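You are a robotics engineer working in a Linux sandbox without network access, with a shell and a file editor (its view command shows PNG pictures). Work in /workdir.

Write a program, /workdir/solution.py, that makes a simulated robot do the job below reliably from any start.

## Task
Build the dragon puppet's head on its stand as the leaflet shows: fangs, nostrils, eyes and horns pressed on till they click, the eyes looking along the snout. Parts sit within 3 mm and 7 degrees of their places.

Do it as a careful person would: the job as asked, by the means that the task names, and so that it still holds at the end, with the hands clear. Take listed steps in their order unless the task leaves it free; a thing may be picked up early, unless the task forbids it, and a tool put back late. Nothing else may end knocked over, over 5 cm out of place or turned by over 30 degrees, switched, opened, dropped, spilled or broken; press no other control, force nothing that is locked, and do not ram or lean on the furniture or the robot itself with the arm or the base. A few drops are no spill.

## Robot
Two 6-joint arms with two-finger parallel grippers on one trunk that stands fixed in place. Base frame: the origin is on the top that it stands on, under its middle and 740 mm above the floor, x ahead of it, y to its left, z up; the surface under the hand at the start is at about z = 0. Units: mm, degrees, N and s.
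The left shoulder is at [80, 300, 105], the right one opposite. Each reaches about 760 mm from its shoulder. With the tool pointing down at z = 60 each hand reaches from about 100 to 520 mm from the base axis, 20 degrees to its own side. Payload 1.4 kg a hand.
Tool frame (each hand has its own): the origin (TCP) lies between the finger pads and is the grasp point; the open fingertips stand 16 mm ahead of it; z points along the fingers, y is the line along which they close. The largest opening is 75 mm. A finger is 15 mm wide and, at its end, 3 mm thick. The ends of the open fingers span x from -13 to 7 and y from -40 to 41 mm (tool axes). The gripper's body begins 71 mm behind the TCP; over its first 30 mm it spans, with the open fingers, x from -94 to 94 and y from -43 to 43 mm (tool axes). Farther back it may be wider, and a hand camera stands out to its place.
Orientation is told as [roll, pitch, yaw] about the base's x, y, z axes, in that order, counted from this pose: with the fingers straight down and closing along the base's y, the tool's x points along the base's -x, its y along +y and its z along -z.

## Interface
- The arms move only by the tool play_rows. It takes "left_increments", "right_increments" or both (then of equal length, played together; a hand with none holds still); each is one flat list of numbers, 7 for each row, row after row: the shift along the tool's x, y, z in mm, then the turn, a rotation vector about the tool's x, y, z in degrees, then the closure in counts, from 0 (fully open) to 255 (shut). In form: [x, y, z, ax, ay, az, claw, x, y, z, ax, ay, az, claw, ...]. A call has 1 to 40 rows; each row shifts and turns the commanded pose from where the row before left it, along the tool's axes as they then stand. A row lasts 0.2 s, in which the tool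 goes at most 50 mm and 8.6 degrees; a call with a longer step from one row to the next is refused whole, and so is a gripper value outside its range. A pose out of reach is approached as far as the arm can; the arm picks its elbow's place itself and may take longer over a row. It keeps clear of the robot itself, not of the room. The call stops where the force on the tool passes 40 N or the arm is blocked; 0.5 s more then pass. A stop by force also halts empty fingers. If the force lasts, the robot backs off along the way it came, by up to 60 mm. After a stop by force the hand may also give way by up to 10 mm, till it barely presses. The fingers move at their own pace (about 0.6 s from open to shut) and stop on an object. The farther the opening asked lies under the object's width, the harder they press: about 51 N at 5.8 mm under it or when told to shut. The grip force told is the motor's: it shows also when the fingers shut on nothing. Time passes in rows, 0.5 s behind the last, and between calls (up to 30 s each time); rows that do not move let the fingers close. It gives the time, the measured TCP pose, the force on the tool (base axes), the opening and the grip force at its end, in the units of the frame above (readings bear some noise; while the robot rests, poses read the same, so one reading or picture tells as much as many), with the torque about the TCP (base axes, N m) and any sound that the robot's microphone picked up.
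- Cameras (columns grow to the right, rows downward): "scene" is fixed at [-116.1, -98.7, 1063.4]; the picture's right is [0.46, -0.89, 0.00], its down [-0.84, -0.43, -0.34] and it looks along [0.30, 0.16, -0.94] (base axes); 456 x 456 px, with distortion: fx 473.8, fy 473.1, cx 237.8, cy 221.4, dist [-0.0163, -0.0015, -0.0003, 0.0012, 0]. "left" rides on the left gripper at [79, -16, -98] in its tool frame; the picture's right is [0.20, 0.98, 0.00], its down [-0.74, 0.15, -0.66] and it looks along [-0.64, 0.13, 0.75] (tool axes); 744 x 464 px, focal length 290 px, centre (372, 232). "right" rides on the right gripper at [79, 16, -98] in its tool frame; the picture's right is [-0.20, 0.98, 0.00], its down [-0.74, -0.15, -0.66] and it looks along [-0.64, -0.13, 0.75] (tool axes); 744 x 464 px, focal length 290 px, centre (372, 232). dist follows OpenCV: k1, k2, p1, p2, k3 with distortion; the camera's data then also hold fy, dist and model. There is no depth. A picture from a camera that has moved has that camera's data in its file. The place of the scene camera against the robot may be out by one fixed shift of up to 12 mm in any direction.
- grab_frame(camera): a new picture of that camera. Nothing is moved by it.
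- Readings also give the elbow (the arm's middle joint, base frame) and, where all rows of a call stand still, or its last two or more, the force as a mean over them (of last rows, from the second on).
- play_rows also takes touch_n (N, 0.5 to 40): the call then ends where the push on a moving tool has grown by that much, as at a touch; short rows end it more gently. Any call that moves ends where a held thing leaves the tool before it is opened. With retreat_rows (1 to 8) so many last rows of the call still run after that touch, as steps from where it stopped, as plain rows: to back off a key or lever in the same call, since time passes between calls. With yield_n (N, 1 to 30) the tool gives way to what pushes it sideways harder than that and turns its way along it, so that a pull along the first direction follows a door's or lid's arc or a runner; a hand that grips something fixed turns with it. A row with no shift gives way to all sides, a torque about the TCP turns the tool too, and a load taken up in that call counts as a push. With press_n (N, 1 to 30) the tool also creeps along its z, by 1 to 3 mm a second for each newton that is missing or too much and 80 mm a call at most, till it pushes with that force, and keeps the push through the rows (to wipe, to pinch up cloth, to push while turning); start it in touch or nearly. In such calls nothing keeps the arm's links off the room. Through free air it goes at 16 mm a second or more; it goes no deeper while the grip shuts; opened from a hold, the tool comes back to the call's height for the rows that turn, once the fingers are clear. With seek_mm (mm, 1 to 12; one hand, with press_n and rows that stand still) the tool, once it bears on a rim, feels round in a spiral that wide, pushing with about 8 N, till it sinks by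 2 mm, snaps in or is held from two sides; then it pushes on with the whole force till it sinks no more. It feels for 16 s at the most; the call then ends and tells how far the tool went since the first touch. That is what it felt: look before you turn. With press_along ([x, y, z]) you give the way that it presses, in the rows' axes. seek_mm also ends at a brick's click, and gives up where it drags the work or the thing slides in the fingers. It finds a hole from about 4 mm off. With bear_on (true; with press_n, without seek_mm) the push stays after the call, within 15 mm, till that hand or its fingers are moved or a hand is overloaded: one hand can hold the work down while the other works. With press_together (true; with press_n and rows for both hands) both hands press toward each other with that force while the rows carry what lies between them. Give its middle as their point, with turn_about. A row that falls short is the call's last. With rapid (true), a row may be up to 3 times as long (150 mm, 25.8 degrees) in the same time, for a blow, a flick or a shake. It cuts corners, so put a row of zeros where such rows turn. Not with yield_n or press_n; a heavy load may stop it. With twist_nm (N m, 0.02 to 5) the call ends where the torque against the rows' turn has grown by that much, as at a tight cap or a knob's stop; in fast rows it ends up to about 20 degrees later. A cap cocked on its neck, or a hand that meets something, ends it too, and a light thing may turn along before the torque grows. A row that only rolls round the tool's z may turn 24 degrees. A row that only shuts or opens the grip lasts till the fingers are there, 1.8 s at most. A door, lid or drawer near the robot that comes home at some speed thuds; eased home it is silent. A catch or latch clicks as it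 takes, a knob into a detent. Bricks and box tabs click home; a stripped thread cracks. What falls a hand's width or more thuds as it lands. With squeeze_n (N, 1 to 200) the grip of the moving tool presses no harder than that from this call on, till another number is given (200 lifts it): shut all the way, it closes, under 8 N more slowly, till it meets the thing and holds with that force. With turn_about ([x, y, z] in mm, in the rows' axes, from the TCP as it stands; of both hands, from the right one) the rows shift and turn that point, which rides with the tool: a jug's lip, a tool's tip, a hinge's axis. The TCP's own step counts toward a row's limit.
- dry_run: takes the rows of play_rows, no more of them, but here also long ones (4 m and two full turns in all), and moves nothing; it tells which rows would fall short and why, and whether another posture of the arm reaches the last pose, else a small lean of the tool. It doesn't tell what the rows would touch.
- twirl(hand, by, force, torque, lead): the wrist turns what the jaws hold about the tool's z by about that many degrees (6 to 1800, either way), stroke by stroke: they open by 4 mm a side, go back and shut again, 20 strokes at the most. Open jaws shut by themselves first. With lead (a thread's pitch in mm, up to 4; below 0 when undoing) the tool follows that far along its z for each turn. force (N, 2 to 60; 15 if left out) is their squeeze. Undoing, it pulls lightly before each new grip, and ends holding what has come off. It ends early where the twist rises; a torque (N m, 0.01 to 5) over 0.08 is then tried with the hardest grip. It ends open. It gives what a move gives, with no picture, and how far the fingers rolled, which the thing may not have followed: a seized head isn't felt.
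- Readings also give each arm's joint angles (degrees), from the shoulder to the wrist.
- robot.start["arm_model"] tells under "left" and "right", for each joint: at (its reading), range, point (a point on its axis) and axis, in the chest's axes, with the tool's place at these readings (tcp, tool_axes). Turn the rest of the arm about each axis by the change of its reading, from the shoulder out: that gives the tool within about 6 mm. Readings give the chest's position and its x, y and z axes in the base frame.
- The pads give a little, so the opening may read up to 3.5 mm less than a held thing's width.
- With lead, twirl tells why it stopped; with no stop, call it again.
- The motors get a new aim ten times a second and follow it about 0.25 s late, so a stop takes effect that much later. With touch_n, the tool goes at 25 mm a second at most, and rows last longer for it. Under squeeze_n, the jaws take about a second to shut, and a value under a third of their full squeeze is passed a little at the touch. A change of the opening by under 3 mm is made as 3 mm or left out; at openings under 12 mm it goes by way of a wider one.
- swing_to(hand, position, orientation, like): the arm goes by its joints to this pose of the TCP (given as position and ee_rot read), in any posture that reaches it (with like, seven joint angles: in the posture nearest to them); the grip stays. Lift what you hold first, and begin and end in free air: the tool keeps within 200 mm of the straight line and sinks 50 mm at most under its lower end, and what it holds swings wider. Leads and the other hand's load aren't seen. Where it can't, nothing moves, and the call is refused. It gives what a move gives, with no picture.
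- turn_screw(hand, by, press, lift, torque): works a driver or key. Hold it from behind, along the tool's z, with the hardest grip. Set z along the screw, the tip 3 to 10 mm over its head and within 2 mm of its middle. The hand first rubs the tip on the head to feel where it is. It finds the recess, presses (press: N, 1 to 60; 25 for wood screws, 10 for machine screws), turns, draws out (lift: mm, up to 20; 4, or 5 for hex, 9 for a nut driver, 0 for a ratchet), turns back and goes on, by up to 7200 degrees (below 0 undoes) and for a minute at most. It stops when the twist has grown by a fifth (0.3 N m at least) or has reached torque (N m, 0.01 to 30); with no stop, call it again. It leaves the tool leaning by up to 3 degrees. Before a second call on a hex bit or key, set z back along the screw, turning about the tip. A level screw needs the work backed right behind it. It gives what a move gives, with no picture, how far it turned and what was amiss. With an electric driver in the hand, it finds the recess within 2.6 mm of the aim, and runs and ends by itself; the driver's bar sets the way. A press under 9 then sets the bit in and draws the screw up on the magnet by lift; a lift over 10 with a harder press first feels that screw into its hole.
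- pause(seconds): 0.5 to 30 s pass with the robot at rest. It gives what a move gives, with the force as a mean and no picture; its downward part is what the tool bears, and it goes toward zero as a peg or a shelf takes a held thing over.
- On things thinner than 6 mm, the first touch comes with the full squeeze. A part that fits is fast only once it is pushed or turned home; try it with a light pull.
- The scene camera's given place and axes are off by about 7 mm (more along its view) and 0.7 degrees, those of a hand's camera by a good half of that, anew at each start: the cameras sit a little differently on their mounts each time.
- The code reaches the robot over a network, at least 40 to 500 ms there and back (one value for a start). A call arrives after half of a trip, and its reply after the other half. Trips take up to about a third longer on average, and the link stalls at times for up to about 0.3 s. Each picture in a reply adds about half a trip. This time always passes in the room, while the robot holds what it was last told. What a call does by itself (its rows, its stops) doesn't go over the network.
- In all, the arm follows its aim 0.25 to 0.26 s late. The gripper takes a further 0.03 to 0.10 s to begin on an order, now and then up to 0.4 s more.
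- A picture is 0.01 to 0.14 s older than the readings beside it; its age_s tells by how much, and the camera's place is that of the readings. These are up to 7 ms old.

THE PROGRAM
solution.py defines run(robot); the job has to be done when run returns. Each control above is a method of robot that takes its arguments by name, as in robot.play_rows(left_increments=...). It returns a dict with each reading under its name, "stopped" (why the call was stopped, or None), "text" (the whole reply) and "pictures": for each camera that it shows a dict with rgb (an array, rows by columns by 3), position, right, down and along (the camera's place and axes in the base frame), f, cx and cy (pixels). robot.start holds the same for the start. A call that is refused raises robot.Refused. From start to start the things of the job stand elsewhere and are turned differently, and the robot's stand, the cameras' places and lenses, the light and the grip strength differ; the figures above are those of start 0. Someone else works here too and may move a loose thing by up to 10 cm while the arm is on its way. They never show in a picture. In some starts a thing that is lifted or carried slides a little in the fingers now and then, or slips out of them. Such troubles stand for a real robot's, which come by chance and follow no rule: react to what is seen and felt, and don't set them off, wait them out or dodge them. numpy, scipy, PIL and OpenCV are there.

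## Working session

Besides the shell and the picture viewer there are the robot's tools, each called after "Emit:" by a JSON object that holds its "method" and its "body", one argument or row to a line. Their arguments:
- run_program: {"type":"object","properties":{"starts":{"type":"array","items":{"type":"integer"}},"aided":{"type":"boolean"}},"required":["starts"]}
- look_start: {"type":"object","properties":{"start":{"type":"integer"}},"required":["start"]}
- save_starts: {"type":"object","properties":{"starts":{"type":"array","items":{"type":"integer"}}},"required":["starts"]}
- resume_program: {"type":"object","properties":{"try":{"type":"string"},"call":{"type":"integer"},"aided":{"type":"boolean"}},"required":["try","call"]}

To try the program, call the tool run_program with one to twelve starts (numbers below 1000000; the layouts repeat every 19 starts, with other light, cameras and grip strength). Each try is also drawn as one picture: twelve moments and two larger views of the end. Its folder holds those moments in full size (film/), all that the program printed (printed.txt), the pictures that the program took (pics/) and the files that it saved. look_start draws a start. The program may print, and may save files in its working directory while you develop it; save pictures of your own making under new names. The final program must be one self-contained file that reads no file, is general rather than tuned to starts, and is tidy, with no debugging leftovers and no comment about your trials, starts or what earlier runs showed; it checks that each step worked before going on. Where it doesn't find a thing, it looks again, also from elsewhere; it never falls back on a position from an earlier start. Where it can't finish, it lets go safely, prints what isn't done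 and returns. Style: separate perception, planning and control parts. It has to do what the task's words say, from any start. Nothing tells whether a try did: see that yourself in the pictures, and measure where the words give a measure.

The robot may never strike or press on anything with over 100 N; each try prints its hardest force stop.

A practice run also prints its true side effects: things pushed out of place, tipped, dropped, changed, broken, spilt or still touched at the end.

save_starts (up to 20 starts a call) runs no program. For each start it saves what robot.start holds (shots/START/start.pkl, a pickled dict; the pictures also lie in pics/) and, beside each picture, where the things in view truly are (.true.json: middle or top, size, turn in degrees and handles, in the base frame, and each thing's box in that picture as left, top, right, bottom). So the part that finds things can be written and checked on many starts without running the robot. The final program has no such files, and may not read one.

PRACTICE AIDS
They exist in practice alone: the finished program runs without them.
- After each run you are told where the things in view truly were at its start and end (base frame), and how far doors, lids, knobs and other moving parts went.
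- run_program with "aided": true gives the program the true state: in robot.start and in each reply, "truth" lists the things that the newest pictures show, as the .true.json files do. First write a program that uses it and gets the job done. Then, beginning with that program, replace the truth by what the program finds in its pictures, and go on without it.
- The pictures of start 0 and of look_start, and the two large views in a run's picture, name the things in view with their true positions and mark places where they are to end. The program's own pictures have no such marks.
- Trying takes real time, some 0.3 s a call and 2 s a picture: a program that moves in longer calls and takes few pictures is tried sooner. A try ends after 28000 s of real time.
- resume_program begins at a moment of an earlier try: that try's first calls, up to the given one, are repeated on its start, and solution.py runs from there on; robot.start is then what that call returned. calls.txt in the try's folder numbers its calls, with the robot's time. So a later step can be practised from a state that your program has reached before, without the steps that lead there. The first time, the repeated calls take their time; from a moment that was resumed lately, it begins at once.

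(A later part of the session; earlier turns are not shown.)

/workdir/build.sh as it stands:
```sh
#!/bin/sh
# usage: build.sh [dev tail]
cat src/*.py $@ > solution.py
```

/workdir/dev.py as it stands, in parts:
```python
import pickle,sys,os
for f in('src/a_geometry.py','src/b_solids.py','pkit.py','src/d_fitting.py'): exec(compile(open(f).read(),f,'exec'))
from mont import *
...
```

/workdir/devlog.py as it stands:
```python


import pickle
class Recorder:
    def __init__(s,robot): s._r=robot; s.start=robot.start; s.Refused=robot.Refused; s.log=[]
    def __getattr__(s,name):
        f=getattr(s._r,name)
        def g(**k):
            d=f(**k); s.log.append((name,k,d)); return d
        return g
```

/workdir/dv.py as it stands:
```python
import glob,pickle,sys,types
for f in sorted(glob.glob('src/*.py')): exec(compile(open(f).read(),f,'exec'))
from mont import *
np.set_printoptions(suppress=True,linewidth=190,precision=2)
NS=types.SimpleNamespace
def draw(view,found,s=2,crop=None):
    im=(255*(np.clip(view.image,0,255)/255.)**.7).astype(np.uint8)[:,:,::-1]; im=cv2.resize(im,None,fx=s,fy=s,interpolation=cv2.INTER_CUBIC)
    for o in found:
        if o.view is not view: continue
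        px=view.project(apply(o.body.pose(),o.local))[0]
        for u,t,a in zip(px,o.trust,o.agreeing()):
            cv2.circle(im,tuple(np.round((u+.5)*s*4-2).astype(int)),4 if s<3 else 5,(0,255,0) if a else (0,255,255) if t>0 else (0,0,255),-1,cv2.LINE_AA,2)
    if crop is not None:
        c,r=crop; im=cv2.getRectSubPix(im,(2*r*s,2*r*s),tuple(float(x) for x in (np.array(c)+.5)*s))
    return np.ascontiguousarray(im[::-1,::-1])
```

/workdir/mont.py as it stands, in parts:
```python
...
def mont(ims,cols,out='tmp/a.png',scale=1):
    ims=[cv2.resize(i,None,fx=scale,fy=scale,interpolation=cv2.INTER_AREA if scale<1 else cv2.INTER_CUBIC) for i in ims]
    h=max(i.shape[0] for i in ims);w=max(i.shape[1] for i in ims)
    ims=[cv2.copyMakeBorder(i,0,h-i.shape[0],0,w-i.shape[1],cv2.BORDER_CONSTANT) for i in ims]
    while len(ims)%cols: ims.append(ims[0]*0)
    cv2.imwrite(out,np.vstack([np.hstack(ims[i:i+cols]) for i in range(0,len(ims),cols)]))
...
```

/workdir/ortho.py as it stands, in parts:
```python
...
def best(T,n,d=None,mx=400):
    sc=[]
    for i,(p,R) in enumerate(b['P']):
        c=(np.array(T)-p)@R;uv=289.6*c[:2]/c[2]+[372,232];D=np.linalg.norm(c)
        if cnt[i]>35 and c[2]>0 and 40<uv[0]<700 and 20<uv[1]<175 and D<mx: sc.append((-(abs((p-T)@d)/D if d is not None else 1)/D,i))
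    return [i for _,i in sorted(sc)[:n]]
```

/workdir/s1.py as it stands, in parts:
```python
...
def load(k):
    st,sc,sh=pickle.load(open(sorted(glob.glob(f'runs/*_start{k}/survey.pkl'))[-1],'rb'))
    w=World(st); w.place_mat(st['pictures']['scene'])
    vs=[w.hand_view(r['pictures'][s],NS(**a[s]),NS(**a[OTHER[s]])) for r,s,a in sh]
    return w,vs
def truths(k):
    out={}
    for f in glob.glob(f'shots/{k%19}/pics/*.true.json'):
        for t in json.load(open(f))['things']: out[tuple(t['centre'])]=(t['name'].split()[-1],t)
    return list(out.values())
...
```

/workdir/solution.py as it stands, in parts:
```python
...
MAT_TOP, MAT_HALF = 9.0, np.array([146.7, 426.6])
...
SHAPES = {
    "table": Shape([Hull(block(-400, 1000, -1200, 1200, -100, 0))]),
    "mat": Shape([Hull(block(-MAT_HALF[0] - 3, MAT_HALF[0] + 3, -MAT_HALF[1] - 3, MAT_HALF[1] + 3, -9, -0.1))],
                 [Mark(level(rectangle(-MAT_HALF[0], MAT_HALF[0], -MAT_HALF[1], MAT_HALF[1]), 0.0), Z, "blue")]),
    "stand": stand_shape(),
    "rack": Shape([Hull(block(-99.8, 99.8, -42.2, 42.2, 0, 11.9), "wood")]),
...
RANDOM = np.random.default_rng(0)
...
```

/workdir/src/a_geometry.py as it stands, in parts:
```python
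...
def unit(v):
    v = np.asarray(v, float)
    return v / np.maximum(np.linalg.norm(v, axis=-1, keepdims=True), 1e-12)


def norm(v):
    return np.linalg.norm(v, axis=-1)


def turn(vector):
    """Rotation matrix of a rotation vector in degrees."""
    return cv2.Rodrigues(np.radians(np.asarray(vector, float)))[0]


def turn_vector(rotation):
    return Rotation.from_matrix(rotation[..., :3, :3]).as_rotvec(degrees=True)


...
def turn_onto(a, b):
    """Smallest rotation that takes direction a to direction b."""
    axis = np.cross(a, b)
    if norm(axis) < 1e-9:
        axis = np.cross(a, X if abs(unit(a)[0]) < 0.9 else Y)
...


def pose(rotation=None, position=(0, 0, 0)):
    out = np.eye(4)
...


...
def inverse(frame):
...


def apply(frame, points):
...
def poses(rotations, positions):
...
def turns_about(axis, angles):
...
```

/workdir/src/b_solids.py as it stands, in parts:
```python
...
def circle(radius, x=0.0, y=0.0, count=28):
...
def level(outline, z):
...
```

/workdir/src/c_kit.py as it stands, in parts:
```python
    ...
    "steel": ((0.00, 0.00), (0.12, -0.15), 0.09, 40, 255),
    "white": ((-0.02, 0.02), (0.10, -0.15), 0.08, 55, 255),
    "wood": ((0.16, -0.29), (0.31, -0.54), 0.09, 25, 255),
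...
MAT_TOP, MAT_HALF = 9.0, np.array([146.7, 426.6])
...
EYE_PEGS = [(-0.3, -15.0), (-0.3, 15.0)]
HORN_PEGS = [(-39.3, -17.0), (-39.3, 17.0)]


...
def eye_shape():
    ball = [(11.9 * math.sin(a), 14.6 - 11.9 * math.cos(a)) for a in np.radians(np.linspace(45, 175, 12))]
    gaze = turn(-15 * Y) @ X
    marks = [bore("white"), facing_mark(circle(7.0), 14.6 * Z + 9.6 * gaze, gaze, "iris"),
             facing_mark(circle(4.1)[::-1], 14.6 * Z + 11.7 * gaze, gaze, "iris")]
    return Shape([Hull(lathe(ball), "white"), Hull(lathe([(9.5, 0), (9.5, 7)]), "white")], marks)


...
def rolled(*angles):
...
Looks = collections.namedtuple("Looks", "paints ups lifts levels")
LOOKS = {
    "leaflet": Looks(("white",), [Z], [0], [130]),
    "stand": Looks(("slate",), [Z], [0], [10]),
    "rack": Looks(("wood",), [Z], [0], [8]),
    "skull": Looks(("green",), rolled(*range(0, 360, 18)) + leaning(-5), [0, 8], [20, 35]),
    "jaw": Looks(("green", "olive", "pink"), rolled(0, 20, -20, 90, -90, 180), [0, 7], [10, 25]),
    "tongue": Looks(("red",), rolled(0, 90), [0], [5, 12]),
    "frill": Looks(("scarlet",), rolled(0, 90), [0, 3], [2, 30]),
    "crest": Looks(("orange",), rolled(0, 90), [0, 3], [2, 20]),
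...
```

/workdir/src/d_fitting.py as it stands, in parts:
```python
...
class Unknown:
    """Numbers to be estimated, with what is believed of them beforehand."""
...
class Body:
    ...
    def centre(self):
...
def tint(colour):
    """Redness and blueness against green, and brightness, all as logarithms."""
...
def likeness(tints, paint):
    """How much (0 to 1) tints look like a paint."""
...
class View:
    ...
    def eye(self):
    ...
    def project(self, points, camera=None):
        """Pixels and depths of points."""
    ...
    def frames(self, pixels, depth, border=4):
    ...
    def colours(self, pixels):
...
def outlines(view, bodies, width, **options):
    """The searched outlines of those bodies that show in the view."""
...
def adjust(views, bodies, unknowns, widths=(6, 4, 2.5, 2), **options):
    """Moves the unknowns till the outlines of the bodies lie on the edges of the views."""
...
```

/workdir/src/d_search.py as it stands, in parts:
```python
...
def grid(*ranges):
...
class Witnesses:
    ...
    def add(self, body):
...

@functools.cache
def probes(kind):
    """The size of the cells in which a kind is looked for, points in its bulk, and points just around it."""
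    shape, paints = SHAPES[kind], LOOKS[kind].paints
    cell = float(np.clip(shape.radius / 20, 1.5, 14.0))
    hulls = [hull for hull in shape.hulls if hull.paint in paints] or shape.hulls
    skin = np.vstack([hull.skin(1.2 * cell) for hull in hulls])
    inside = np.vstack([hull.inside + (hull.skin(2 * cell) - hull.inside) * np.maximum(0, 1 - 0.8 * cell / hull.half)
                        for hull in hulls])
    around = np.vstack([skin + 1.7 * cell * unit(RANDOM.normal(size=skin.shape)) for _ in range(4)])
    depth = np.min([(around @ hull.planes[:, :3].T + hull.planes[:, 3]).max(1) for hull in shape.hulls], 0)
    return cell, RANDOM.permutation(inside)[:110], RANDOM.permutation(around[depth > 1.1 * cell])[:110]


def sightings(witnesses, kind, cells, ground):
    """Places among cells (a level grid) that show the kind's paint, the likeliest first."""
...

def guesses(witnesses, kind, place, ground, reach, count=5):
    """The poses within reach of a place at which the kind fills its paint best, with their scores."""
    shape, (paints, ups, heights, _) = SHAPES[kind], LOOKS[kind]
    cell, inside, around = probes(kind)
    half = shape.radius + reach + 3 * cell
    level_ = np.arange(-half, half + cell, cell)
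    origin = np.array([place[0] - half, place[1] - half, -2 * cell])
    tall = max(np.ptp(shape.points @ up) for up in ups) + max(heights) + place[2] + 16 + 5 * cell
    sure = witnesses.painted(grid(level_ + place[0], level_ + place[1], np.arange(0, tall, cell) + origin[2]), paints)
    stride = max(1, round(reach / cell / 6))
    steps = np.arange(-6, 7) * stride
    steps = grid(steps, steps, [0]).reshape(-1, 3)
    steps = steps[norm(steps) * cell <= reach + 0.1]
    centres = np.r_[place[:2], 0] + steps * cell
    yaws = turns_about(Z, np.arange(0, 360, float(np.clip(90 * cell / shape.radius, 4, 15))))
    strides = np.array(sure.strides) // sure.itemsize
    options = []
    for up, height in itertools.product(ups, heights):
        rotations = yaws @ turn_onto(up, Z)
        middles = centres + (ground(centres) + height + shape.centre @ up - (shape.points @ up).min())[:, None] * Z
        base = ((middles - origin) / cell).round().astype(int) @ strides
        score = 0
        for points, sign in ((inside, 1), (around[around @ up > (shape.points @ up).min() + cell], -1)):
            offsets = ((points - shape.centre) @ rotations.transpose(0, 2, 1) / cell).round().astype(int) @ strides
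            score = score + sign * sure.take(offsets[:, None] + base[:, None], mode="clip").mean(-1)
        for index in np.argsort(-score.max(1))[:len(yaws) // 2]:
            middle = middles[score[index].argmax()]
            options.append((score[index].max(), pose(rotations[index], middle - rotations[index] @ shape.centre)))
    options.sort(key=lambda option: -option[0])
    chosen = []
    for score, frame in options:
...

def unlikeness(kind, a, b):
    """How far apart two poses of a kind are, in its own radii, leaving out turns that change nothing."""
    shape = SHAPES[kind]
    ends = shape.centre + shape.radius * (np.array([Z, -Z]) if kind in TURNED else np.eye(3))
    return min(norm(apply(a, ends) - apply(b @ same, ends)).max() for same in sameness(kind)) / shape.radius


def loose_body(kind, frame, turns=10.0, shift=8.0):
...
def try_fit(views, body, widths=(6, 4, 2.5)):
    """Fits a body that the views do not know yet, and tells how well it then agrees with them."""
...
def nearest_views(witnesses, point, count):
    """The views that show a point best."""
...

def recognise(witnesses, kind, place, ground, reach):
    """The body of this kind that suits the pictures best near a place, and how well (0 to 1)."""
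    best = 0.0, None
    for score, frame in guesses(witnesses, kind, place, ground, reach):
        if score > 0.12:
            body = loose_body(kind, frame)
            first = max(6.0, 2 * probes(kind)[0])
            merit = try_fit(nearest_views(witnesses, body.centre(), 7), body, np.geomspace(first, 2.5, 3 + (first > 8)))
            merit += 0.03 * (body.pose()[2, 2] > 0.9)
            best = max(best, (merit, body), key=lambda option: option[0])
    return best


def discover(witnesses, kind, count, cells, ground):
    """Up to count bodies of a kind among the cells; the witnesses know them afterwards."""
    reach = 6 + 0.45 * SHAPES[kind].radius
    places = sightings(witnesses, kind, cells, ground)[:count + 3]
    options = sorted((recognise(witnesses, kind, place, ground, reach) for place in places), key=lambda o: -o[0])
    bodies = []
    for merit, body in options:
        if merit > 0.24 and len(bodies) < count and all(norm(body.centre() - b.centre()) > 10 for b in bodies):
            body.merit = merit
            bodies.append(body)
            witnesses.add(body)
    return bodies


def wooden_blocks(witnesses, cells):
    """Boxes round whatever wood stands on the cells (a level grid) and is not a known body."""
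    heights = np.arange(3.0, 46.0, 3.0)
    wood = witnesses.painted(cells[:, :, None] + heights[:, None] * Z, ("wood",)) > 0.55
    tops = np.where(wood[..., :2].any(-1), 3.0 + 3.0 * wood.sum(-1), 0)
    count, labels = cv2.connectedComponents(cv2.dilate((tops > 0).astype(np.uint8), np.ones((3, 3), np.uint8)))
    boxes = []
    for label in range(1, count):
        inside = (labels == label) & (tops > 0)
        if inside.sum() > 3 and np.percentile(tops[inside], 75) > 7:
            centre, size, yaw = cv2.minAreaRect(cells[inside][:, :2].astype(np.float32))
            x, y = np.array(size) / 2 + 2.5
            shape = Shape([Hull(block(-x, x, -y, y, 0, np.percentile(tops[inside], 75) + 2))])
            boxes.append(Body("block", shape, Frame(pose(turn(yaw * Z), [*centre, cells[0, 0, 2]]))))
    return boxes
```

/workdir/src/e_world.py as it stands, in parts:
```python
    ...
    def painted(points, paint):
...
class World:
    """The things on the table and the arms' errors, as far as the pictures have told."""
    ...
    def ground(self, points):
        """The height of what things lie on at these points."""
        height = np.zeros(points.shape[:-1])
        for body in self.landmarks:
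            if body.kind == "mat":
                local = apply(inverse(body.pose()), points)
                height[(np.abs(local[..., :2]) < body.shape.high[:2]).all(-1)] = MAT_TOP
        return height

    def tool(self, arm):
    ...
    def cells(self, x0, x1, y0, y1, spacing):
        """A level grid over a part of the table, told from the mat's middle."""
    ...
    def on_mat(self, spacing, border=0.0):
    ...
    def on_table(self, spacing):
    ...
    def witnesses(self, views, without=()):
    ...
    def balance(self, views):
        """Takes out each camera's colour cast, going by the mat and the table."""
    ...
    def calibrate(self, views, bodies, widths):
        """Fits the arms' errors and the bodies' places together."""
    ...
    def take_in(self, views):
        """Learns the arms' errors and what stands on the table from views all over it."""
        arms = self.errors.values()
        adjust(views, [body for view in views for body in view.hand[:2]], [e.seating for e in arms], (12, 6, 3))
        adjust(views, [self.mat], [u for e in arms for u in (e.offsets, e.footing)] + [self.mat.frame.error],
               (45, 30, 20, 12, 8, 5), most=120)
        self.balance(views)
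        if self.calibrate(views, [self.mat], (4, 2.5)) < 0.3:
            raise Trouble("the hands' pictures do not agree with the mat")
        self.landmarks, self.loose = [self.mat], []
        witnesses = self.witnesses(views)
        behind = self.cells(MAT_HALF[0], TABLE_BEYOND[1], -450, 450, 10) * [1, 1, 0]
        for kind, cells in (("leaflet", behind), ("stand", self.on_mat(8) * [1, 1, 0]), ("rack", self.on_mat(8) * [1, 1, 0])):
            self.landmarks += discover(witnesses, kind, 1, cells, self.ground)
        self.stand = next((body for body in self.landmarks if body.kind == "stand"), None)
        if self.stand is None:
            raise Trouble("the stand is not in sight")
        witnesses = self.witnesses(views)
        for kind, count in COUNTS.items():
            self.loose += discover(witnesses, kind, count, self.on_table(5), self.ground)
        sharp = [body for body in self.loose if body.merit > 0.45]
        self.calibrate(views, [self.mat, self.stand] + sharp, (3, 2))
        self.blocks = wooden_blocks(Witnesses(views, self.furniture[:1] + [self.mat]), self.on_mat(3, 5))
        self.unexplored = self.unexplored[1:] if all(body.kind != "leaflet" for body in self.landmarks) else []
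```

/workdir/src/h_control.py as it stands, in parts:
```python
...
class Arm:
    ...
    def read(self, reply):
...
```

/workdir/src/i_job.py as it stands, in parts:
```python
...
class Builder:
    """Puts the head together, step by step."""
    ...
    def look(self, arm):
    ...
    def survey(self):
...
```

```bash
cd /workdir
cat > s6.py <<'E'
from s1 import *
w,vs=load(int(sys.argv[1])); arms=w.errors.values()
adjust(vs,[b for v in vs for b in v.hand[:2]],[e.seating for e in arms],(12,6,3))
adjust(vs,[w.mat],[u for e in arms for u in (e.offsets,e.footing)]+[w.mat.frame.error],(45,30,20,12,8,5),most=120); w.balance(vs); print(w.calibrate(vs,[w.mat],(4,2.5)))
W=w.witnesses(vs); print(w.mat.pose()[:3,3])
behind = w.cells(MAT_HALF[0], TABLE_BEYOND[1], -450, 450, 10) * [1, 1, 0]
for kind,cells in(('leaflet',behind),('stand',w.on_mat(8)*[1,1,0]),('rack',w.on_mat(8)*[1,1,0])):
    for p in sightings(W,kind,cells,w.ground)[:2]:
        print(kind,p)
        for sc,fr in guesses(W,kind,p,w.ground,6+.45*SHAPES[kind].radius):
            b=loose_body(kind,fr); q=try_fit(nearest_views(W,b.centre(),7),b,(12,8,5,2.5)); print('   ',round(sc,2),fr[:3,3],turn_vector(fr),round(q,2),b.pose()[:3,3])
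E
python3 s6.py 5
```

```text
0.7333891889840751
[345.86  88.86   9.  ]
leaflet [662.25  36.91   0.  ]
    0.12 [538.    34.84  -0.23] [  0.   0. -18.] 0.31 [529.31  24.64   3.29]
    0.11 [650.35  -0.26  -0.23] [  -0.    -0.  -148.5] 0.12 [644.57   5.    -7.64]
    0.11 [561.09 146.56  -0.23] [  0.    0.  -49.5] 0.08 [568.62 140.97  -9.85]
    0.1 [574.6  -33.81  -0.23] [ 0.  0. 36.] 0.08 [574.05 -30.96   0.84]
    0.09 [628.68 -88.97  -0.23] [  0.    0.  103.5] 0.07 [640.27 -78.91  -5.47]
leaflet [764.1  336.28   0.  ]
    0.07 [693.38 197.19  -0.23] [ 0.  0. 54.] 0.06 [692.53 186.92  25.45]
    0.06 [813.47 186.32  -0.23] [  0.   0. 108.] 0.05 [820.16 184.57   2.19]
    0.06 [731.94 332.71  -0.23] [  0.    0.  157.5] 0.02 [735.32 344.52  -0.88]
    0.05 [770.1  309.71  -0.23] [ -0.   -0.  -94.5] 0.13 [738.63 298.05  -1.05]
    0.05 [789.82 234.01  -0.23] [ 0.  0. 90.] 0.05 [777.23 243.16  -5.91]
stand [359.14  86.18   9.  ]
    0.26 [370.07  53.41   9.  ] [ -0.  -0. -90.] 0.18 [366.48  62.28   8.58]
    0.23 [348.22 118.95   9.  ] [ 0.   0.  67.5] 0.03 [347.87 119.81   8.14]
    0.21 [359.14  53.41   9.  ] [  0.   0. -63.] 0.05 [359.07  64.05  15.38]
    0.2 [326.37 108.02   9.  ] [  0.   0. 144.] 0.03 [328.01 108.32   7.62]
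    0.2 [326.37  75.25   9.  ] [  -0.    -0.  -157.5] 0.04 [328.63  74.55   9.44]
rack [ 445.76 -138.36    9.  ]
    0.19 [ 424.06 -160.07    9.  ] [ 0.   0.  85.5] 0.09 [ 428.64 -170.03    5.48]
    0.17 [467.46 -94.95   9.  ] [ 0.  0. 45.] 0.09 [466.93 -93.55   8.49]
    0.16 [ 445.76 -138.36    9.  ] [  0.    0.  166.5] 0.11 [ 442.88 -143.94    4.44]
    0.16 [ 434.91 -149.21    9.  ] [  -0.   -0. -153.] 0.07 [ 444.48 -143.26   10.92]
    0.15 [ 402.35 -105.81    9.  ] [  0.   0. 117.] 0.06 [412.73 -97.83  14.27]
rack [ 452.92 -274.41    9.  ]
    0.15 [ 431.22 -241.85    9.  ] [  -0.    -0.  -112.5] 0.09 [ 437.39 -241.75   -0.86]
    0.13 [ 442.07 -241.85    9.  ] [  0.    0.  -76.5] 0.18 [ 437.04 -239.76    5.92]
    0.1 [ 431.22 -274.41    9.  ] [  0.    0.  157.5] 0.08 [ 432.32 -264.69    3.69]
```

```bash
cd /workdir && cat > s7.py <<'E'
from s1 import *
w,vs=load(int(sys.argv[1])); arms=w.errors.values()
adjust(vs,[b for v in vs for b in v.hand[:2]],[e.seating for e in arms],(12,6,3))
adjust(vs,[w.mat],[u for e in arms for u in (e.offsets,e.footing)]+[w.mat.frame.error],(45,30,20,12,8,5),most=120); w.balance(vs); print(w.calibrate(vs,[w.mat],(4,2.5)))
W=w.witnesses(vs); c=w.cells(-200,400,-450,450,3); ims=[]
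for p,zs in(('slate',(0,7,14,24)),('wood',(0,6,12,20)),('white',(10,60,130,200))):
  for z in zs:
    s=W.painted(c+z*Z,(p,)); im=np.ascontiguousarray(cv2.applyColorMap((s[::-1,::-1]*255).astype(np.uint8),cv2.COLORMAP_JET)); cv2.putText(im,f'{p} {z}',(3,12),0,.5,(255,255,255)); ims.append(im)
mont(ims,4,scale=1.5)
for k in('stand','rack','leaflet'):
    c,i,a=probes(k); print(k,c,len(i),len(a),i.min(0),i.max(0),a.min(0),a.max(0))
E
python3 s7.py 5
```

```text
0.7333891889840751
stand 5.461769994958401 110 110 [-93.34 -39.38   4.37] [93.43 39.38  9.83] [-106.86  -54.12   -9.04] [109.18  53.26  23.36]
rack 5.425929067910859 110 110 [-95.46 -37.86   4.34] [95.46 37.86  7.56] [-97.21 -51.18  -9.17] [106.15  51.1   21.04]
leaflet 12.86025855105565 110 110 [  11.29 -199.71   10.99] [141.81 199.71 248.18] [ -20.75 -228.5   -17.67] [170.42 227.88 275.98]
```

View /workdir/tmp/a.png

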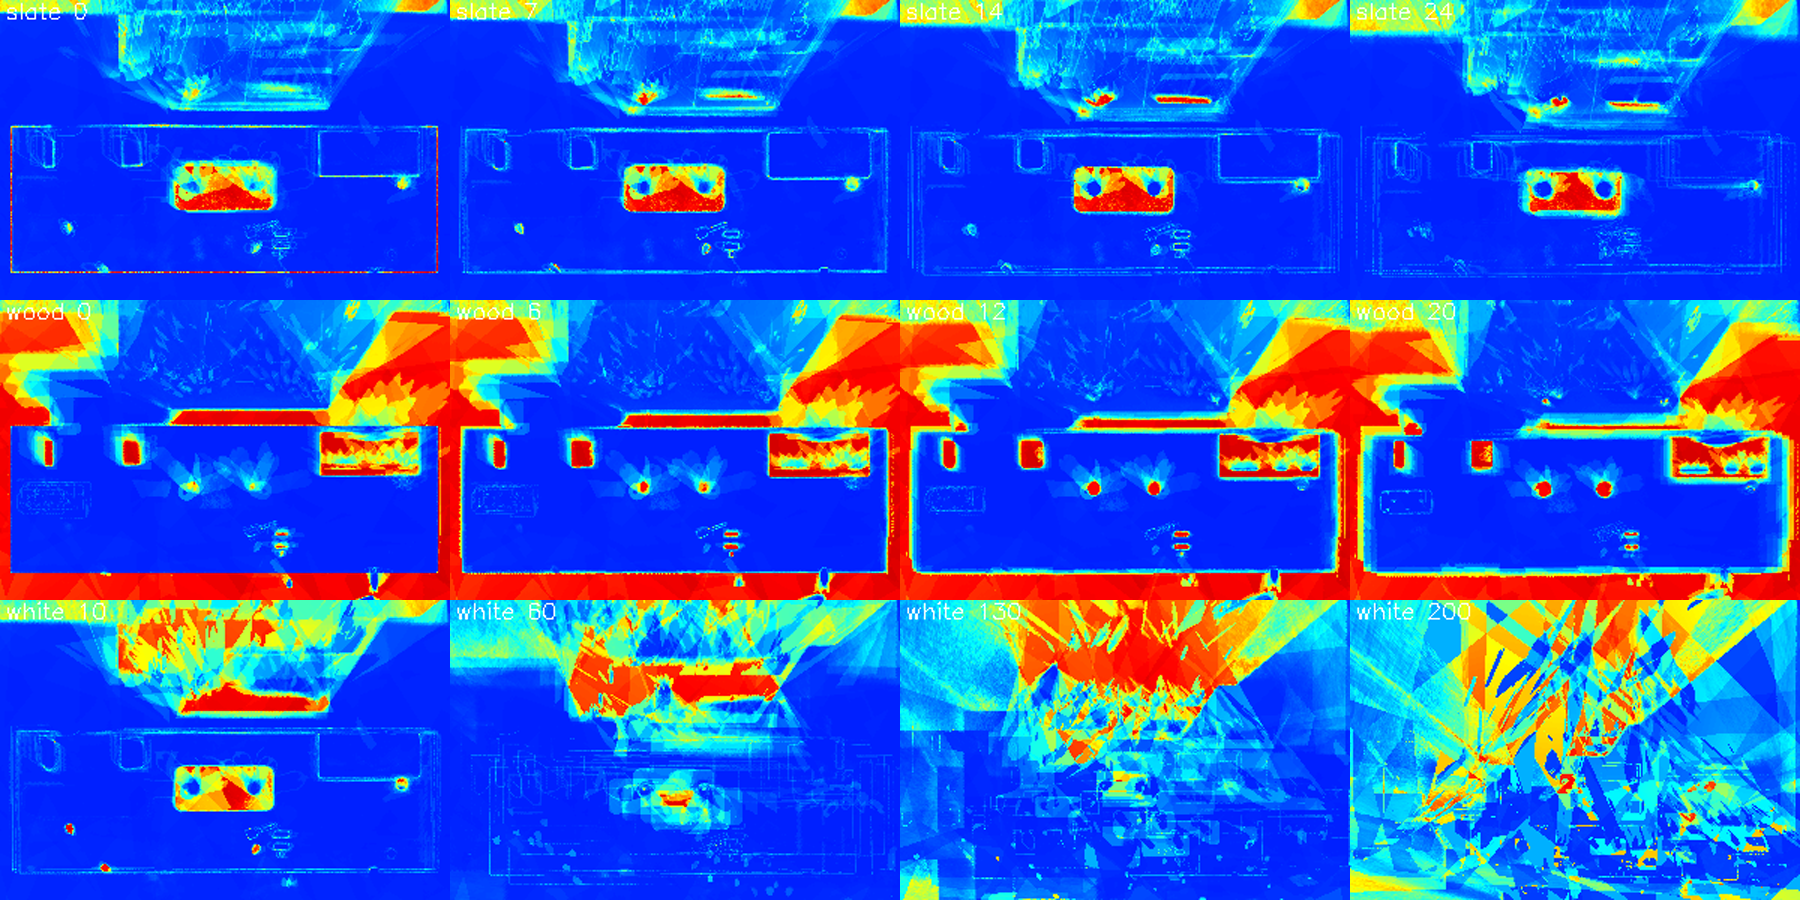

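```bash
cd /workdir && python3 - <<'E'
s=open('src/d_search.py').read()
s=s.replace('''    depth = np.min([(around @ hull.planes[:, :3].T + hull.planes[:, 3]).max(1) for hull in shape.hulls], 0)
    return cell, RANDOM.permutation(inside)[:110], RANDOM.permutation(around[depth > 1.1 * cell])[:110]
''','''    around = RANDOM.permutation(around[shape.outside(around) > 1.1 * cell])[:500]
    beside = [around[(around @ up > (shape.points @ up).min()) & (shape.outside(around - 2.2 * cell * up) > 0.3 * cell)][:80]
              for up in LOOKS[kind].ups]
    return cell, RANDOM.permutation(inside)[:110], beside
''').replace('and points just around it."""','and points just beside it."""').replace('for _ in range(4)])','for _ in range(8)])')
s=s.replace('cell, inside, around = probes(kind)','cell, inside, beside = probes(kind)')
s=s.replace('for up, height in itertools.product(ups, heights):','for (up, around), height in itertools.product(zip(ups, beside), heights):')
s=s.replace('(around[around @ up > (shape.points @ up).min() + cell], -1)','(around, -1)')
s=s.replace('np.clip(shape.radius / 20, 1.5, 14.0)','np.clip(shape.radius / 20, 1.5, 5.0)')
s=s.replace('''def wooden_blocks''','''def find_leaflet(views, mat):
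    """The leaflet, which leans somewhere behind the mat, or None."""
    options = []
    for x, y in itertools.product((35, 90), (0, -70, 70, -140, 140)):
        body = loose_body("leaflet", mat @ pose(None, [MAT_HALF[0] + x, y, -MAT_TOP]))
        body.frame.error = Unknown([0.01, 2, 6, 40, 60, 1])
        body.merit = try_fit(views, body, (30, 18, 10, 5, 3))
        options.append(body)
        if body.merit > 0.4:
            break
    return max((body for body in options if body.merit > 0.25), key=lambda body: body.merit, default=None)


def wooden_blocks''')
open('src/d_search.py','w').write(s)
s=open('src/b_solids.py').read()
s=s.replace('''    @functools.cache
    def balls''','''    def outside(self, points):
        """About how far points lie outside."""
        return np.min([(points @ hull.planes[:, :3].T + hull.planes[:, 3]).max(-1) for hull in self.hulls], 0)

    @functools.cache
    def balls''')
open('src/b_solids.py','w').write(s)
s=open('src/c_kit.py').read().replace('''    "leaflet": Looks(("white",), [Z], [0], [130]),\n''','')
open('src/c_kit.py','w').write(s)
s=open('src/e_world.py').read()
a=s.index('        self.landmarks, self.loose = [self.mat], []'); b=s.index('        self.stand = next(')
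s=s[:a]+'''        self.landmarks, self.loose = [self.mat], []
        leaflet = find_leaflet(self.witnesses(views).views, self.mat.pose())
        self.landmarks += [leaflet] if leaflet else []
        for kind in ("stand", "rack"):
            self.landmarks += discover(self.witnesses(views), kind, 1, self.on_mat(8) * [1, 1, 0], self.ground)
'''+s[b:]
s=s.replace('''self.unexplored[1:] if all(body.kind != "leaflet" for body in self.landmarks) else []''','''[] if leaflet else self.unexplored[1:]''')
open('src/e_world.py','w').write(s)
E
export OMP_NUM_THREADS=1 OPENBLAS_NUM_THREADS=1; python3 s1.py 5 1 > tmp/o1 2>&1 & python3 s1.py 9 17; wait; cat tmp/o1
```

```text
9 28s 16 ['le0.69', 'st0.68', 'ra0.55']  sku72(d5) jaw72(d4) ton79(d5) ear92(d5) ear88(d6) pin70 hor83(d4) hor69[[ 298. -345.   12.]] eye47(d4) eye40[[ 88. 215.   9.]] nos77(d5) nos55 fan80[[286. 365.  16.]] fan77(d4) fan70(d4) fan59 MISSING [('frill', 1), ('crest', 1)]
    blocks [ -99. -113.][30. 28. 26.] [ -71. -113.][32. 11. 26.] [ 73. 185.][50. 14. 16.] [ 80. 345.][29. 23. 19.] [117. 175.][34. 13. 17.]
17 28s 18 ['le0.47', 'st0.69', 'ra0.63']  sku53 jaw72 ton87 fri27(d7) cre83 ear81 ear75 pin73 hor77[[ 369. -254.   17.]] hor58 eye50 eye31 nos76 nos47 fan88[[250. 305.  19.]] fan78 fan68 fan65 MISSING []
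    blocks [ -98. -114.][27. 32. 26.] [ -70. -116.][11. 29. 26.] [ 79. 354.][36. 37. 29.] [ 94. 184.][62. 47. 38.]
5 28s 16 ['le0.58', 'st0.66', 'ra0.37']  sku46 jaw71 ton90 cre73 ear88 ear86 pin75 hor66[[ 184. -204.   12.]] hor54 eye36 eye25[[208. 338.  19.]] nos73 nos72 fan82 fan74 fan55 MISSING [('frill', 1), ('fang', 1)]
    blocks [ -98. -112.][29. 29. 29.] [ -70. -114.][32. 11. 27.] [  87. -220.][62. 92. 41.] [ 94. 349.][29. 65. 35.] [ 95. 184.][47. 62. 44.] [ 133. -368.][47. 11. 35.]
1 29s 16 ['le0.77', 'st0.67', 'ra0.32']  sku46 jaw72 ton85 cre26[[ 412. -243.   16.]] ear90 ear83 pin58 hor49[[ 377. -461.    7.]] hor44 eye34[[ 371. -279.   23.]] nos81 nos53 fan78 fan73 fan66 fan66 MISSING [('frill', 1), ('eye', 1)]
    blocks [-104. -114.][32. 26. 23.] [ -70. -115.][29. 11. 23.] [  90. -246.][122.  98.  44.] [ 97. 186.][50. 68. 35.] [ 99. 355.][41. 71. 32.]
```

```bash
cd /workdir && export OMP_NUM_THREADS=1 OPENBLAS_NUM_THREADS=1; cat >> s1.py <<'E'
def restore(k):
    w,vs=load(k); d=pickle.load(open(f'tmp/w{k}.pkl','rb'))
    for s,e in w.errors.items():
        for u,v in zip(e.unknowns,d['err'][s]): u.value=v
    w.mat.frame.nominal=d['mat']; w.balance(vs)
    w.landmarks+=[loose_body(kd,p) for kd,p in d['land']]; w.loose=[loose_body(kd,p) for kd,p in d['loose']]; w.stand=[b for b in w.landmarks if b.kind=='stand'][0]
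    w.witnesses(vs); adjust(vs,w.landmarks[:1]+w.loose,[v.tool.play for v in vs],(4,2.5))
    return w,vs,d['off']
E
cat > s7.py <<'E'
from s1 import *
ims=[]
for k in (9,17,1):
  w,vs,off=restore(k)
  for b in w.loose:
    if b.kind=='eye':
        W=w.witnesses(vs,[b]); near=nearest_views(W,b.centre(),4); w.witnesses(vs); print(k,b.centre()-off,b.pose()[2,:3],[t['tilt'] for n,t in truths(k) if n=='eye'])
        for v in near:
            px,d=v.project(b.centre()); r=int(20*v.focal/d); ims.append(cv2.resize(draw(v,outlines(v,[b],2),8,(px,r)),(230,230)))
  W=w.witnesses(vs,[b for b in w.loose if b.kind in('frill','crest')])
  for kind in('frill','crest'):
    for p in sightings(W,kind,w.on_table(5),w.ground)[:2]:
        print(kind,p)
        for sc,fr in guesses(W,kind,p,w.ground,6+.45*SHAPES[kind].radius)[:3]:
            b=loose_body(kind,fr); q=try_fit(nearest_views(W,b.centre(),7),b); print('   ',round(sc,2),fr[:3,3]-off,turn_vector(fr),round(q,2),b.pose()[:3,3]-off)
mont(ims,8)
E
python3 s7.py
```

```text
9 [ 346.45 -141.92   22.57] [-0. -0.  1.] [0, 81]
9 [ 87.56 214.54   9.31] [-0.  0.  1.] [0, 81]
frill [ 480.45 -204.82    9.  ]
    0.18 [ 460.15 -191.31    9.  ] [ 0.   0.  85.5] 0.57 [ 460.56 -196.7    12.19]
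crest [ 421.36 -143.92    9.  ]
    0.12 [ 431.05 -147.64   14.  ] [-67.1  -72.58  72.58] 0.0 [ 431.05 -147.64   14.  ]
    0.11 [ 408.34 -141.05   14.  ] [-67.1   72.58 -72.58] 0.0 [ 408.34 -141.05   14.  ]
    0.11 [ 433.9  -146.67   14.  ] [-75.14 -59.24  59.24] 0.0 [ 433.9  -146.67   14.  ]
17 [ 343.17 -178.74   22.86] [0.01 0.   1.  ] [0, 0]
17 [ 357.47 -348.91   13.26] [ 0.07 -0.03  1.  ] [0, 0]
frill [ 479.28 -206.28    9.  ]
    0.14 [ 464.72 -199.93    9.  ] [ -0.  -0. -90.] 0.56 [ 465.25 -194.85   12.4 ]
    0.08 [ 475.41 -185.     14.  ] [ -38.28  103.77 -103.77] 0.07 [ 467.56 -179.02   24.06]
    0.08 [ 486.99 -173.05   14.  ] [ -18.62  117.56 -117.56] 0.07 [ 478.36 -174.21   19.3 ]
crest [ 419.25 -156.31    9.  ]
    0.16 [ 410.15 -146.67   12.  ] [ -0.  -0. -90.] 0.82 [ 410.49 -145.1    12.52]
    0.13 [ 434.74 -146.67   14.  ] [-69.28 -69.28  69.28] 0.0 [ 434.74 -146.67   14.  ]
    0.13 [ 411.91 -153.26   14.  ] [-69.28  69.28 -69.28] 0.0 [ 411.91 -153.26   14.  ]
1 [ 370.62 -278.61   22.93] [ 0.02 -0.02  1.  ] [0]
frill [ 469.87 -307.56    9.  ]
    0.12 [ 528.6  -315.75   14.  ] [-76.87 -55.85  55.85] 0.1 [ 528.05 -311.7     8.3 ]
    0.11 [ 506.77 -261.98   14.  ] [ -18.62 -117.56  117.56] 0.08 [ 500.62 -261.95   12.44]
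    0.11 [ 483.25 -284.76   14.  ] [ -22.86  114.93 -114.93] 0.05 [ 480.82 -284.39   15.56]
crest [ 404.98 -252.43    9.  ]
    0.22 [ 408.04 -242.12   14.  ] [-67.1   72.58 -72.58] 0.15 [ 404.76 -245.24   21.38]
    0.21 [ 430.81 -250.12   14.  ] [-69.28 -69.28  69.28] 0.2 [ 427.37 -246.1    11.56]
    0.2 [ 431.45 -250.59   14.  ] [-51.39 -91.76  91.76] 0.14 [ 430.01 -249.76   14.5 ]
```

View /workdir/tmp/a.png

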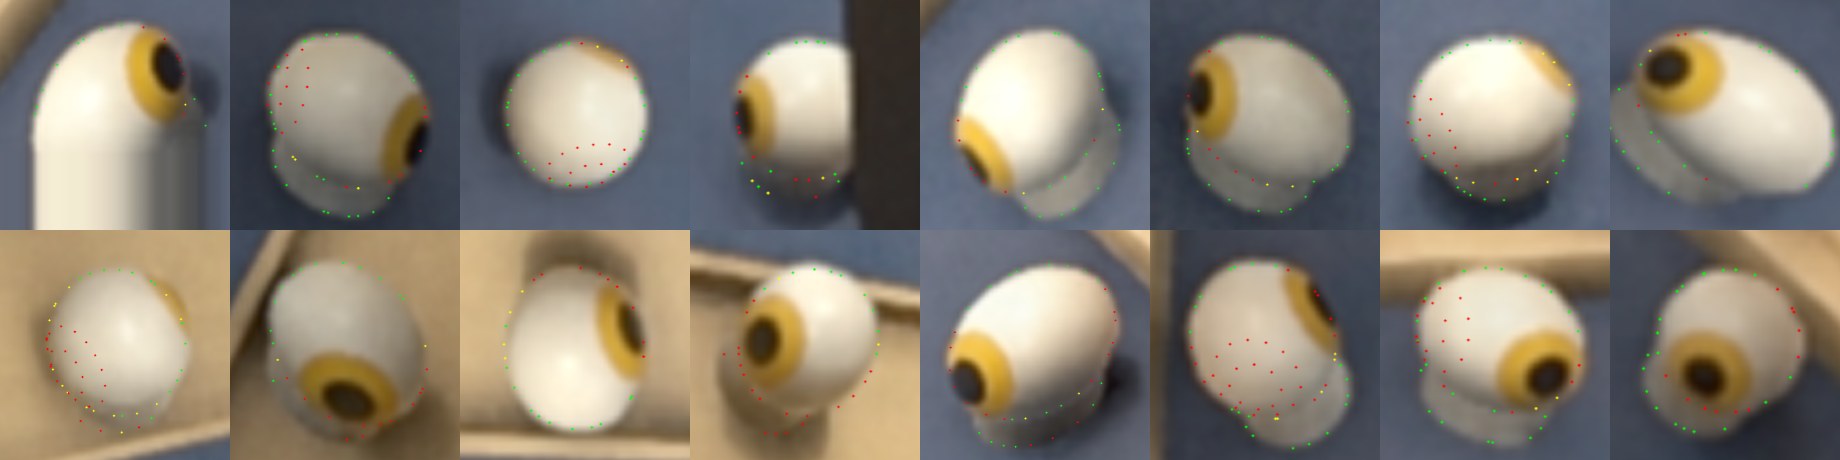

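```bash
cd /workdir && python3 - <<'E'
s=open('src/d_search.py').read()
a=s.index('def guesses'); b=s.index('def unlikeness')
s=s[:a]+'''def guesses(witnesses, kind, place, ground, reach):
    """The poses within reach of a place at which the kind fills its paint best."""
    shape, (paints, ups, lifts, _) = SHAPES[kind], LOOKS[kind]
    cell, inside, beside = probes(kind)
    half = shape.radius + reach + 3 * cell
    across = np.arange(-half, half + cell, cell)
    origin = np.array([place[0] - half, place[1] - half, -2 * cell])
    tall = max(np.ptp(shape.points @ up) for up in ups) + max(lifts) + place[2] + 14 + 5 * cell
    sure = witnesses.painted(grid(across + place[0], across + place[1], np.arange(0, tall, cell) + origin[2]), paints)
    steps = np.arange(-7, 8) * math.ceil(reach / cell / 7)
    steps = grid(steps, steps, [0]).reshape(-1, 3)
    centres = np.r_[place[:2], 0] + steps[norm(steps) * cell <= reach] * cell
    yaws = turns_about(Z, np.arange(0, 360, float(np.clip(100 * cell / shape.radius, 5, 15))))
    strides = np.array(sure.strides) // sure.itemsize
    options = []
    for (number, up), lift in itertools.product(enumerate(ups), lifts):
        rotations = yaws @ turn_onto(up, Z)
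        middles = centres + (ground(centres) + lift + shape.centre @ up - (shape.points @ up).min())[:, None] * Z
        base = ((middles - origin) / cell).round().astype(int) @ strides
        offsets = [((points - shape.centre) @ rotations.transpose(0, 2, 1) / cell).round().astype(int) @ strides
                   for points in (inside, beside[number])]
        filled, spilt = (sure.take(offset[:, None] + base[:, None], mode="clip").mean(-1) for offset in offsets)
        score = np.where(filled > 0.4, filled - 0.7 * spilt, 0)
        for index in np.nonzero(score.max(1) > 0)[0]:
            middle = middles[score[index].argmax()]
            options.append((score[index].max(), number, pose(rotations[index], middle - rotations[index] @ shape.centre)))
    options.sort(key=lambda option: -option[0])
    chosen = []
    for score, number, frame in options:
        if score < 0.55 * options[0][0] or len(chosen) == 7:
            break
        rivals = [other for same, other in chosen if same == number or len(ups) > 5]
        if sum(same == number for same, _ in chosen) < 2 and all(unlikeness(kind, frame, other) > 0.25 for other in rivals):
            chosen.append((number, frame))
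    return [frame for _, frame in chosen]


'''+s[b:]
a=s.index('def recognise'); b=s.index('def discover')
s=s[:a]+'''def turn_gaze(views, body):
    """Spins an eye about its neck till its iris lies where the views show one."""
    ring = apply(pose(turn_onto(Z, GAZE), EYE_MIDDLE), level(circle(5.5, count=12), 10.5))
    spun = body.pose() @ poses(turns_about(Z, np.arange(0, 360, 8.0)), np.zeros(3))
    points = ring @ spun[:, :3, :3].transpose(0, 2, 1) + spun[:, None, :3, 3]
    score = np.zeros(len(spun))
    for view in views:
        pixels, depth = view.project(points)
        facing = (unit(points - apply(body.pose(), EYE_MIDDLE)) * unit(view.eye() - points)).sum(-1) > 0.25
        tints = tint(view.colours(pixels))
        score += ((likeness(tints, "iris") - 0.5 * likeness(tints, "white")) * facing * view.frames(pixels, depth)).sum(1)
    return loose_body("eye", spun[score.argmax()])


def recognise(witnesses, kind, place, ground, reach):
    """The body of this kind that suits the pictures best near a place, or None. Its merit is 0 to 1."""
    first = max(6.0, 2.4 * probes(kind)[0])
    options = []
    for frame in guesses(witnesses, kind, place, ground, reach):
        body = loose_body(kind, frame)
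        views = nearest_views(witnesses, body.centre(), 7)
        if kind == "eye":
            body = turn_gaze(views, body)
        body.merit = try_fit(views, body, np.geomspace(first, 2.5, 3 + (first > 8))) + 0.03 * (body.pose()[2, 2] > 0.9)
        options.append(body)
    return max(options, key=lambda body: body.merit, default=None)


'''+s[b:]
a=s.index('    options = sorted((recognise'); b=s.index('def find_leaflet')
s=s[:a]+'''    options = filter(None, (recognise(witnesses, kind, place, ground, reach) for place in places))
    bodies = []
    for body in sorted(options, key=lambda body: -body.merit):
        if body.merit > 0.3 and len(bodies) < count and all(norm(body.centre() - b.centre()) > 10 for b in bodies):
            bodies.append(body)
            witnesses.add(body)
    return bodies


'''+s[b:]
open('src/d_search.py','w').write(s)
s=open('src/c_kit.py').read()
s=s.replace('''    gaze = turn(-15 * Y) @ X\n''','').replace('14.6 * Z + 9.6 * gaze, gaze','EYE_MIDDLE + 9.6 * GAZE, GAZE').replace('14.6 * Z + 11.7 * gaze, gaze','EYE_MIDDLE + 11.7 * GAZE, GAZE')
s=s.replace('HORN_PEGS = [(-39.3, -17.0), (-39.3, 17.0)]','HORN_PEGS = [(-39.3, -17.0), (-39.3, 17.0)]\nEYE_MIDDLE, GAZE = 14.6 * Z, turn(-15 * Y) @ X')
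s=s.replace('rolled(0, 90), [0, 3]','rolled(0, 90), [0, -9]').replace('[2, 30]','[2, 20]').replace('[0, -9], [2, 20]),\n    "ear"','[0, -9], [2, 8]),\n    "ear"').replace('[2, 25]','[2, 14]')
s=s.replace('(0.10, -0.15), 0.08, 55','(0.13, -0.19), 0.08, 55')
open('src/c_kit.py','w').write(s)
s=open('src/e_world.py').read()
s=s.replace('''            if body.kind == "mat":
                local = apply(inverse(body.pose()), points)
                height[(np.abs(local[..., :2]) < body.shape.high[:2]).all(-1)] = MAT_TOP
''','''            if body.kind in ("mat", "rack"):
                local = apply(inverse(body.pose()), points)
                height[(np.abs(local[..., :2]) < body.shape.high[:2]).all(-1)] = MAT_TOP + max(body.shape.high[2], 0)
''')
open('src/e_world.py','w').write(s)
E
export OMP_NUM_THREADS=1 OPENBLAS_NUM_THREADS=1; python3 s1.py 5 1 > tmp/o1 2>&1 & python3 s1.py 9 17; wait; cat tmp/o1
cat > tail_survey.py <<'E'
def run(robot):
    r=Recorder(robot); b=Builder(r); shots=[]; look=b.look
    def lk(arm):
        v=look(arm); v.image=None; shots.append((r.log[-1][2],arm.side,{s:dict(side=s,joints=a.joints,headings=a.headings,opening=a.opening,aim=a.aim) for s,a in b.arms.items()})); return v
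    b.look=lk; t=time.process_time(); b.world.take_in=lambda v:0
    try: b.survey()
    finally:
        print('cpu',time.process_time()-t,len(shots))
        pickle.dump((r.start,[],shots),open('survey.pkl','wb'))
E
./build.sh devlog.py tail_survey.py; python3 sim0.py 15 2>&1 | tail -3
```

```text
9 33s 18 ['le0.67', 'st0.68', 'ra0.55']  sku72(d5) jaw72(d5) ton79(d6) fri60(d6) cre82(d4) ear92(d5) ear87(d6) pin72 hor83(d4) hor69[[ 297. -345.   12.]] eye64(d4) eye48(d6) nos78(d6) nos58(d4) fan81[[286. 365.  16.]] fan80(d5) fan71(d4) fan62 MISSING []
    blocks [-105. -112.][30. 28. 26.] [ -72. -113.][32. 11. 26.] [ 73. 185.][50. 14. 17.] [ 80. 345.][29. 23. 18.] [118. 175.][34. 13. 17.]
17 28s 18 ['le0.42', 'st0.69', 'ra0.64']  sku55 jaw73 ton87 fri58 cre83 ear81 ear76 pin74 hor76[[ 369. -254.   17.]] hor58 eye64 eye46 nos77 nos48 fan88[[250. 305.  19.]] fan76 fan70 fan63 MISSING []
    blocks [ -98. -114.][27. 32. 26.] [ -70. -116.][29. 11. 26.] [ 79. 354.][36. 37. 29.] [ 94. 184.][47. 62. 38.]
5 31s 18 ['le0.55', 'st0.66', 'ra0.68']  sku44 jaw71 ton90 fri57 cre76 ear91 ear88 pin75 hor66[[ 184. -204.   12.]] hor56 eye60 eye35[[119. -96.  13.]] nos74 nos74 fan83 fan81 fan71 fan53 MISSING []
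    blocks [ -98. -114.][30. 28. 29.] [ -70. -114.][32. 11. 27.] [ 94. 349.][29. 65. 35.] [ 95. 184.][47. 62. 44.]
1 29s 18 ['le0.73', 'st0.67', 'ra0.33']  sku47 jaw72 ton85 fri54 cre72 ear89 ear87 pin59 hor49[[ 376. -461.    7.]] hor45 eye59[[ 370. -279.   23.]] eye41(tilt 53/0) nos81 nos54 fan79 fan73 fan68 fan67 MISSING []
    blocks [-104. -114.][32. 26. 23.] [ -70. -115.][29. 11. 23.] [  90. -208.][98. 45. 44.] [ 97. 186.][50. 68. 35.] [ 99. 355.][41. 71. 32.]
  File "src/e_world.py", line 170, in take_in
    raise Trouble("the hands' pictures do not agree with the mat")
Trouble: the hands' pictures do not agree with the mat
```

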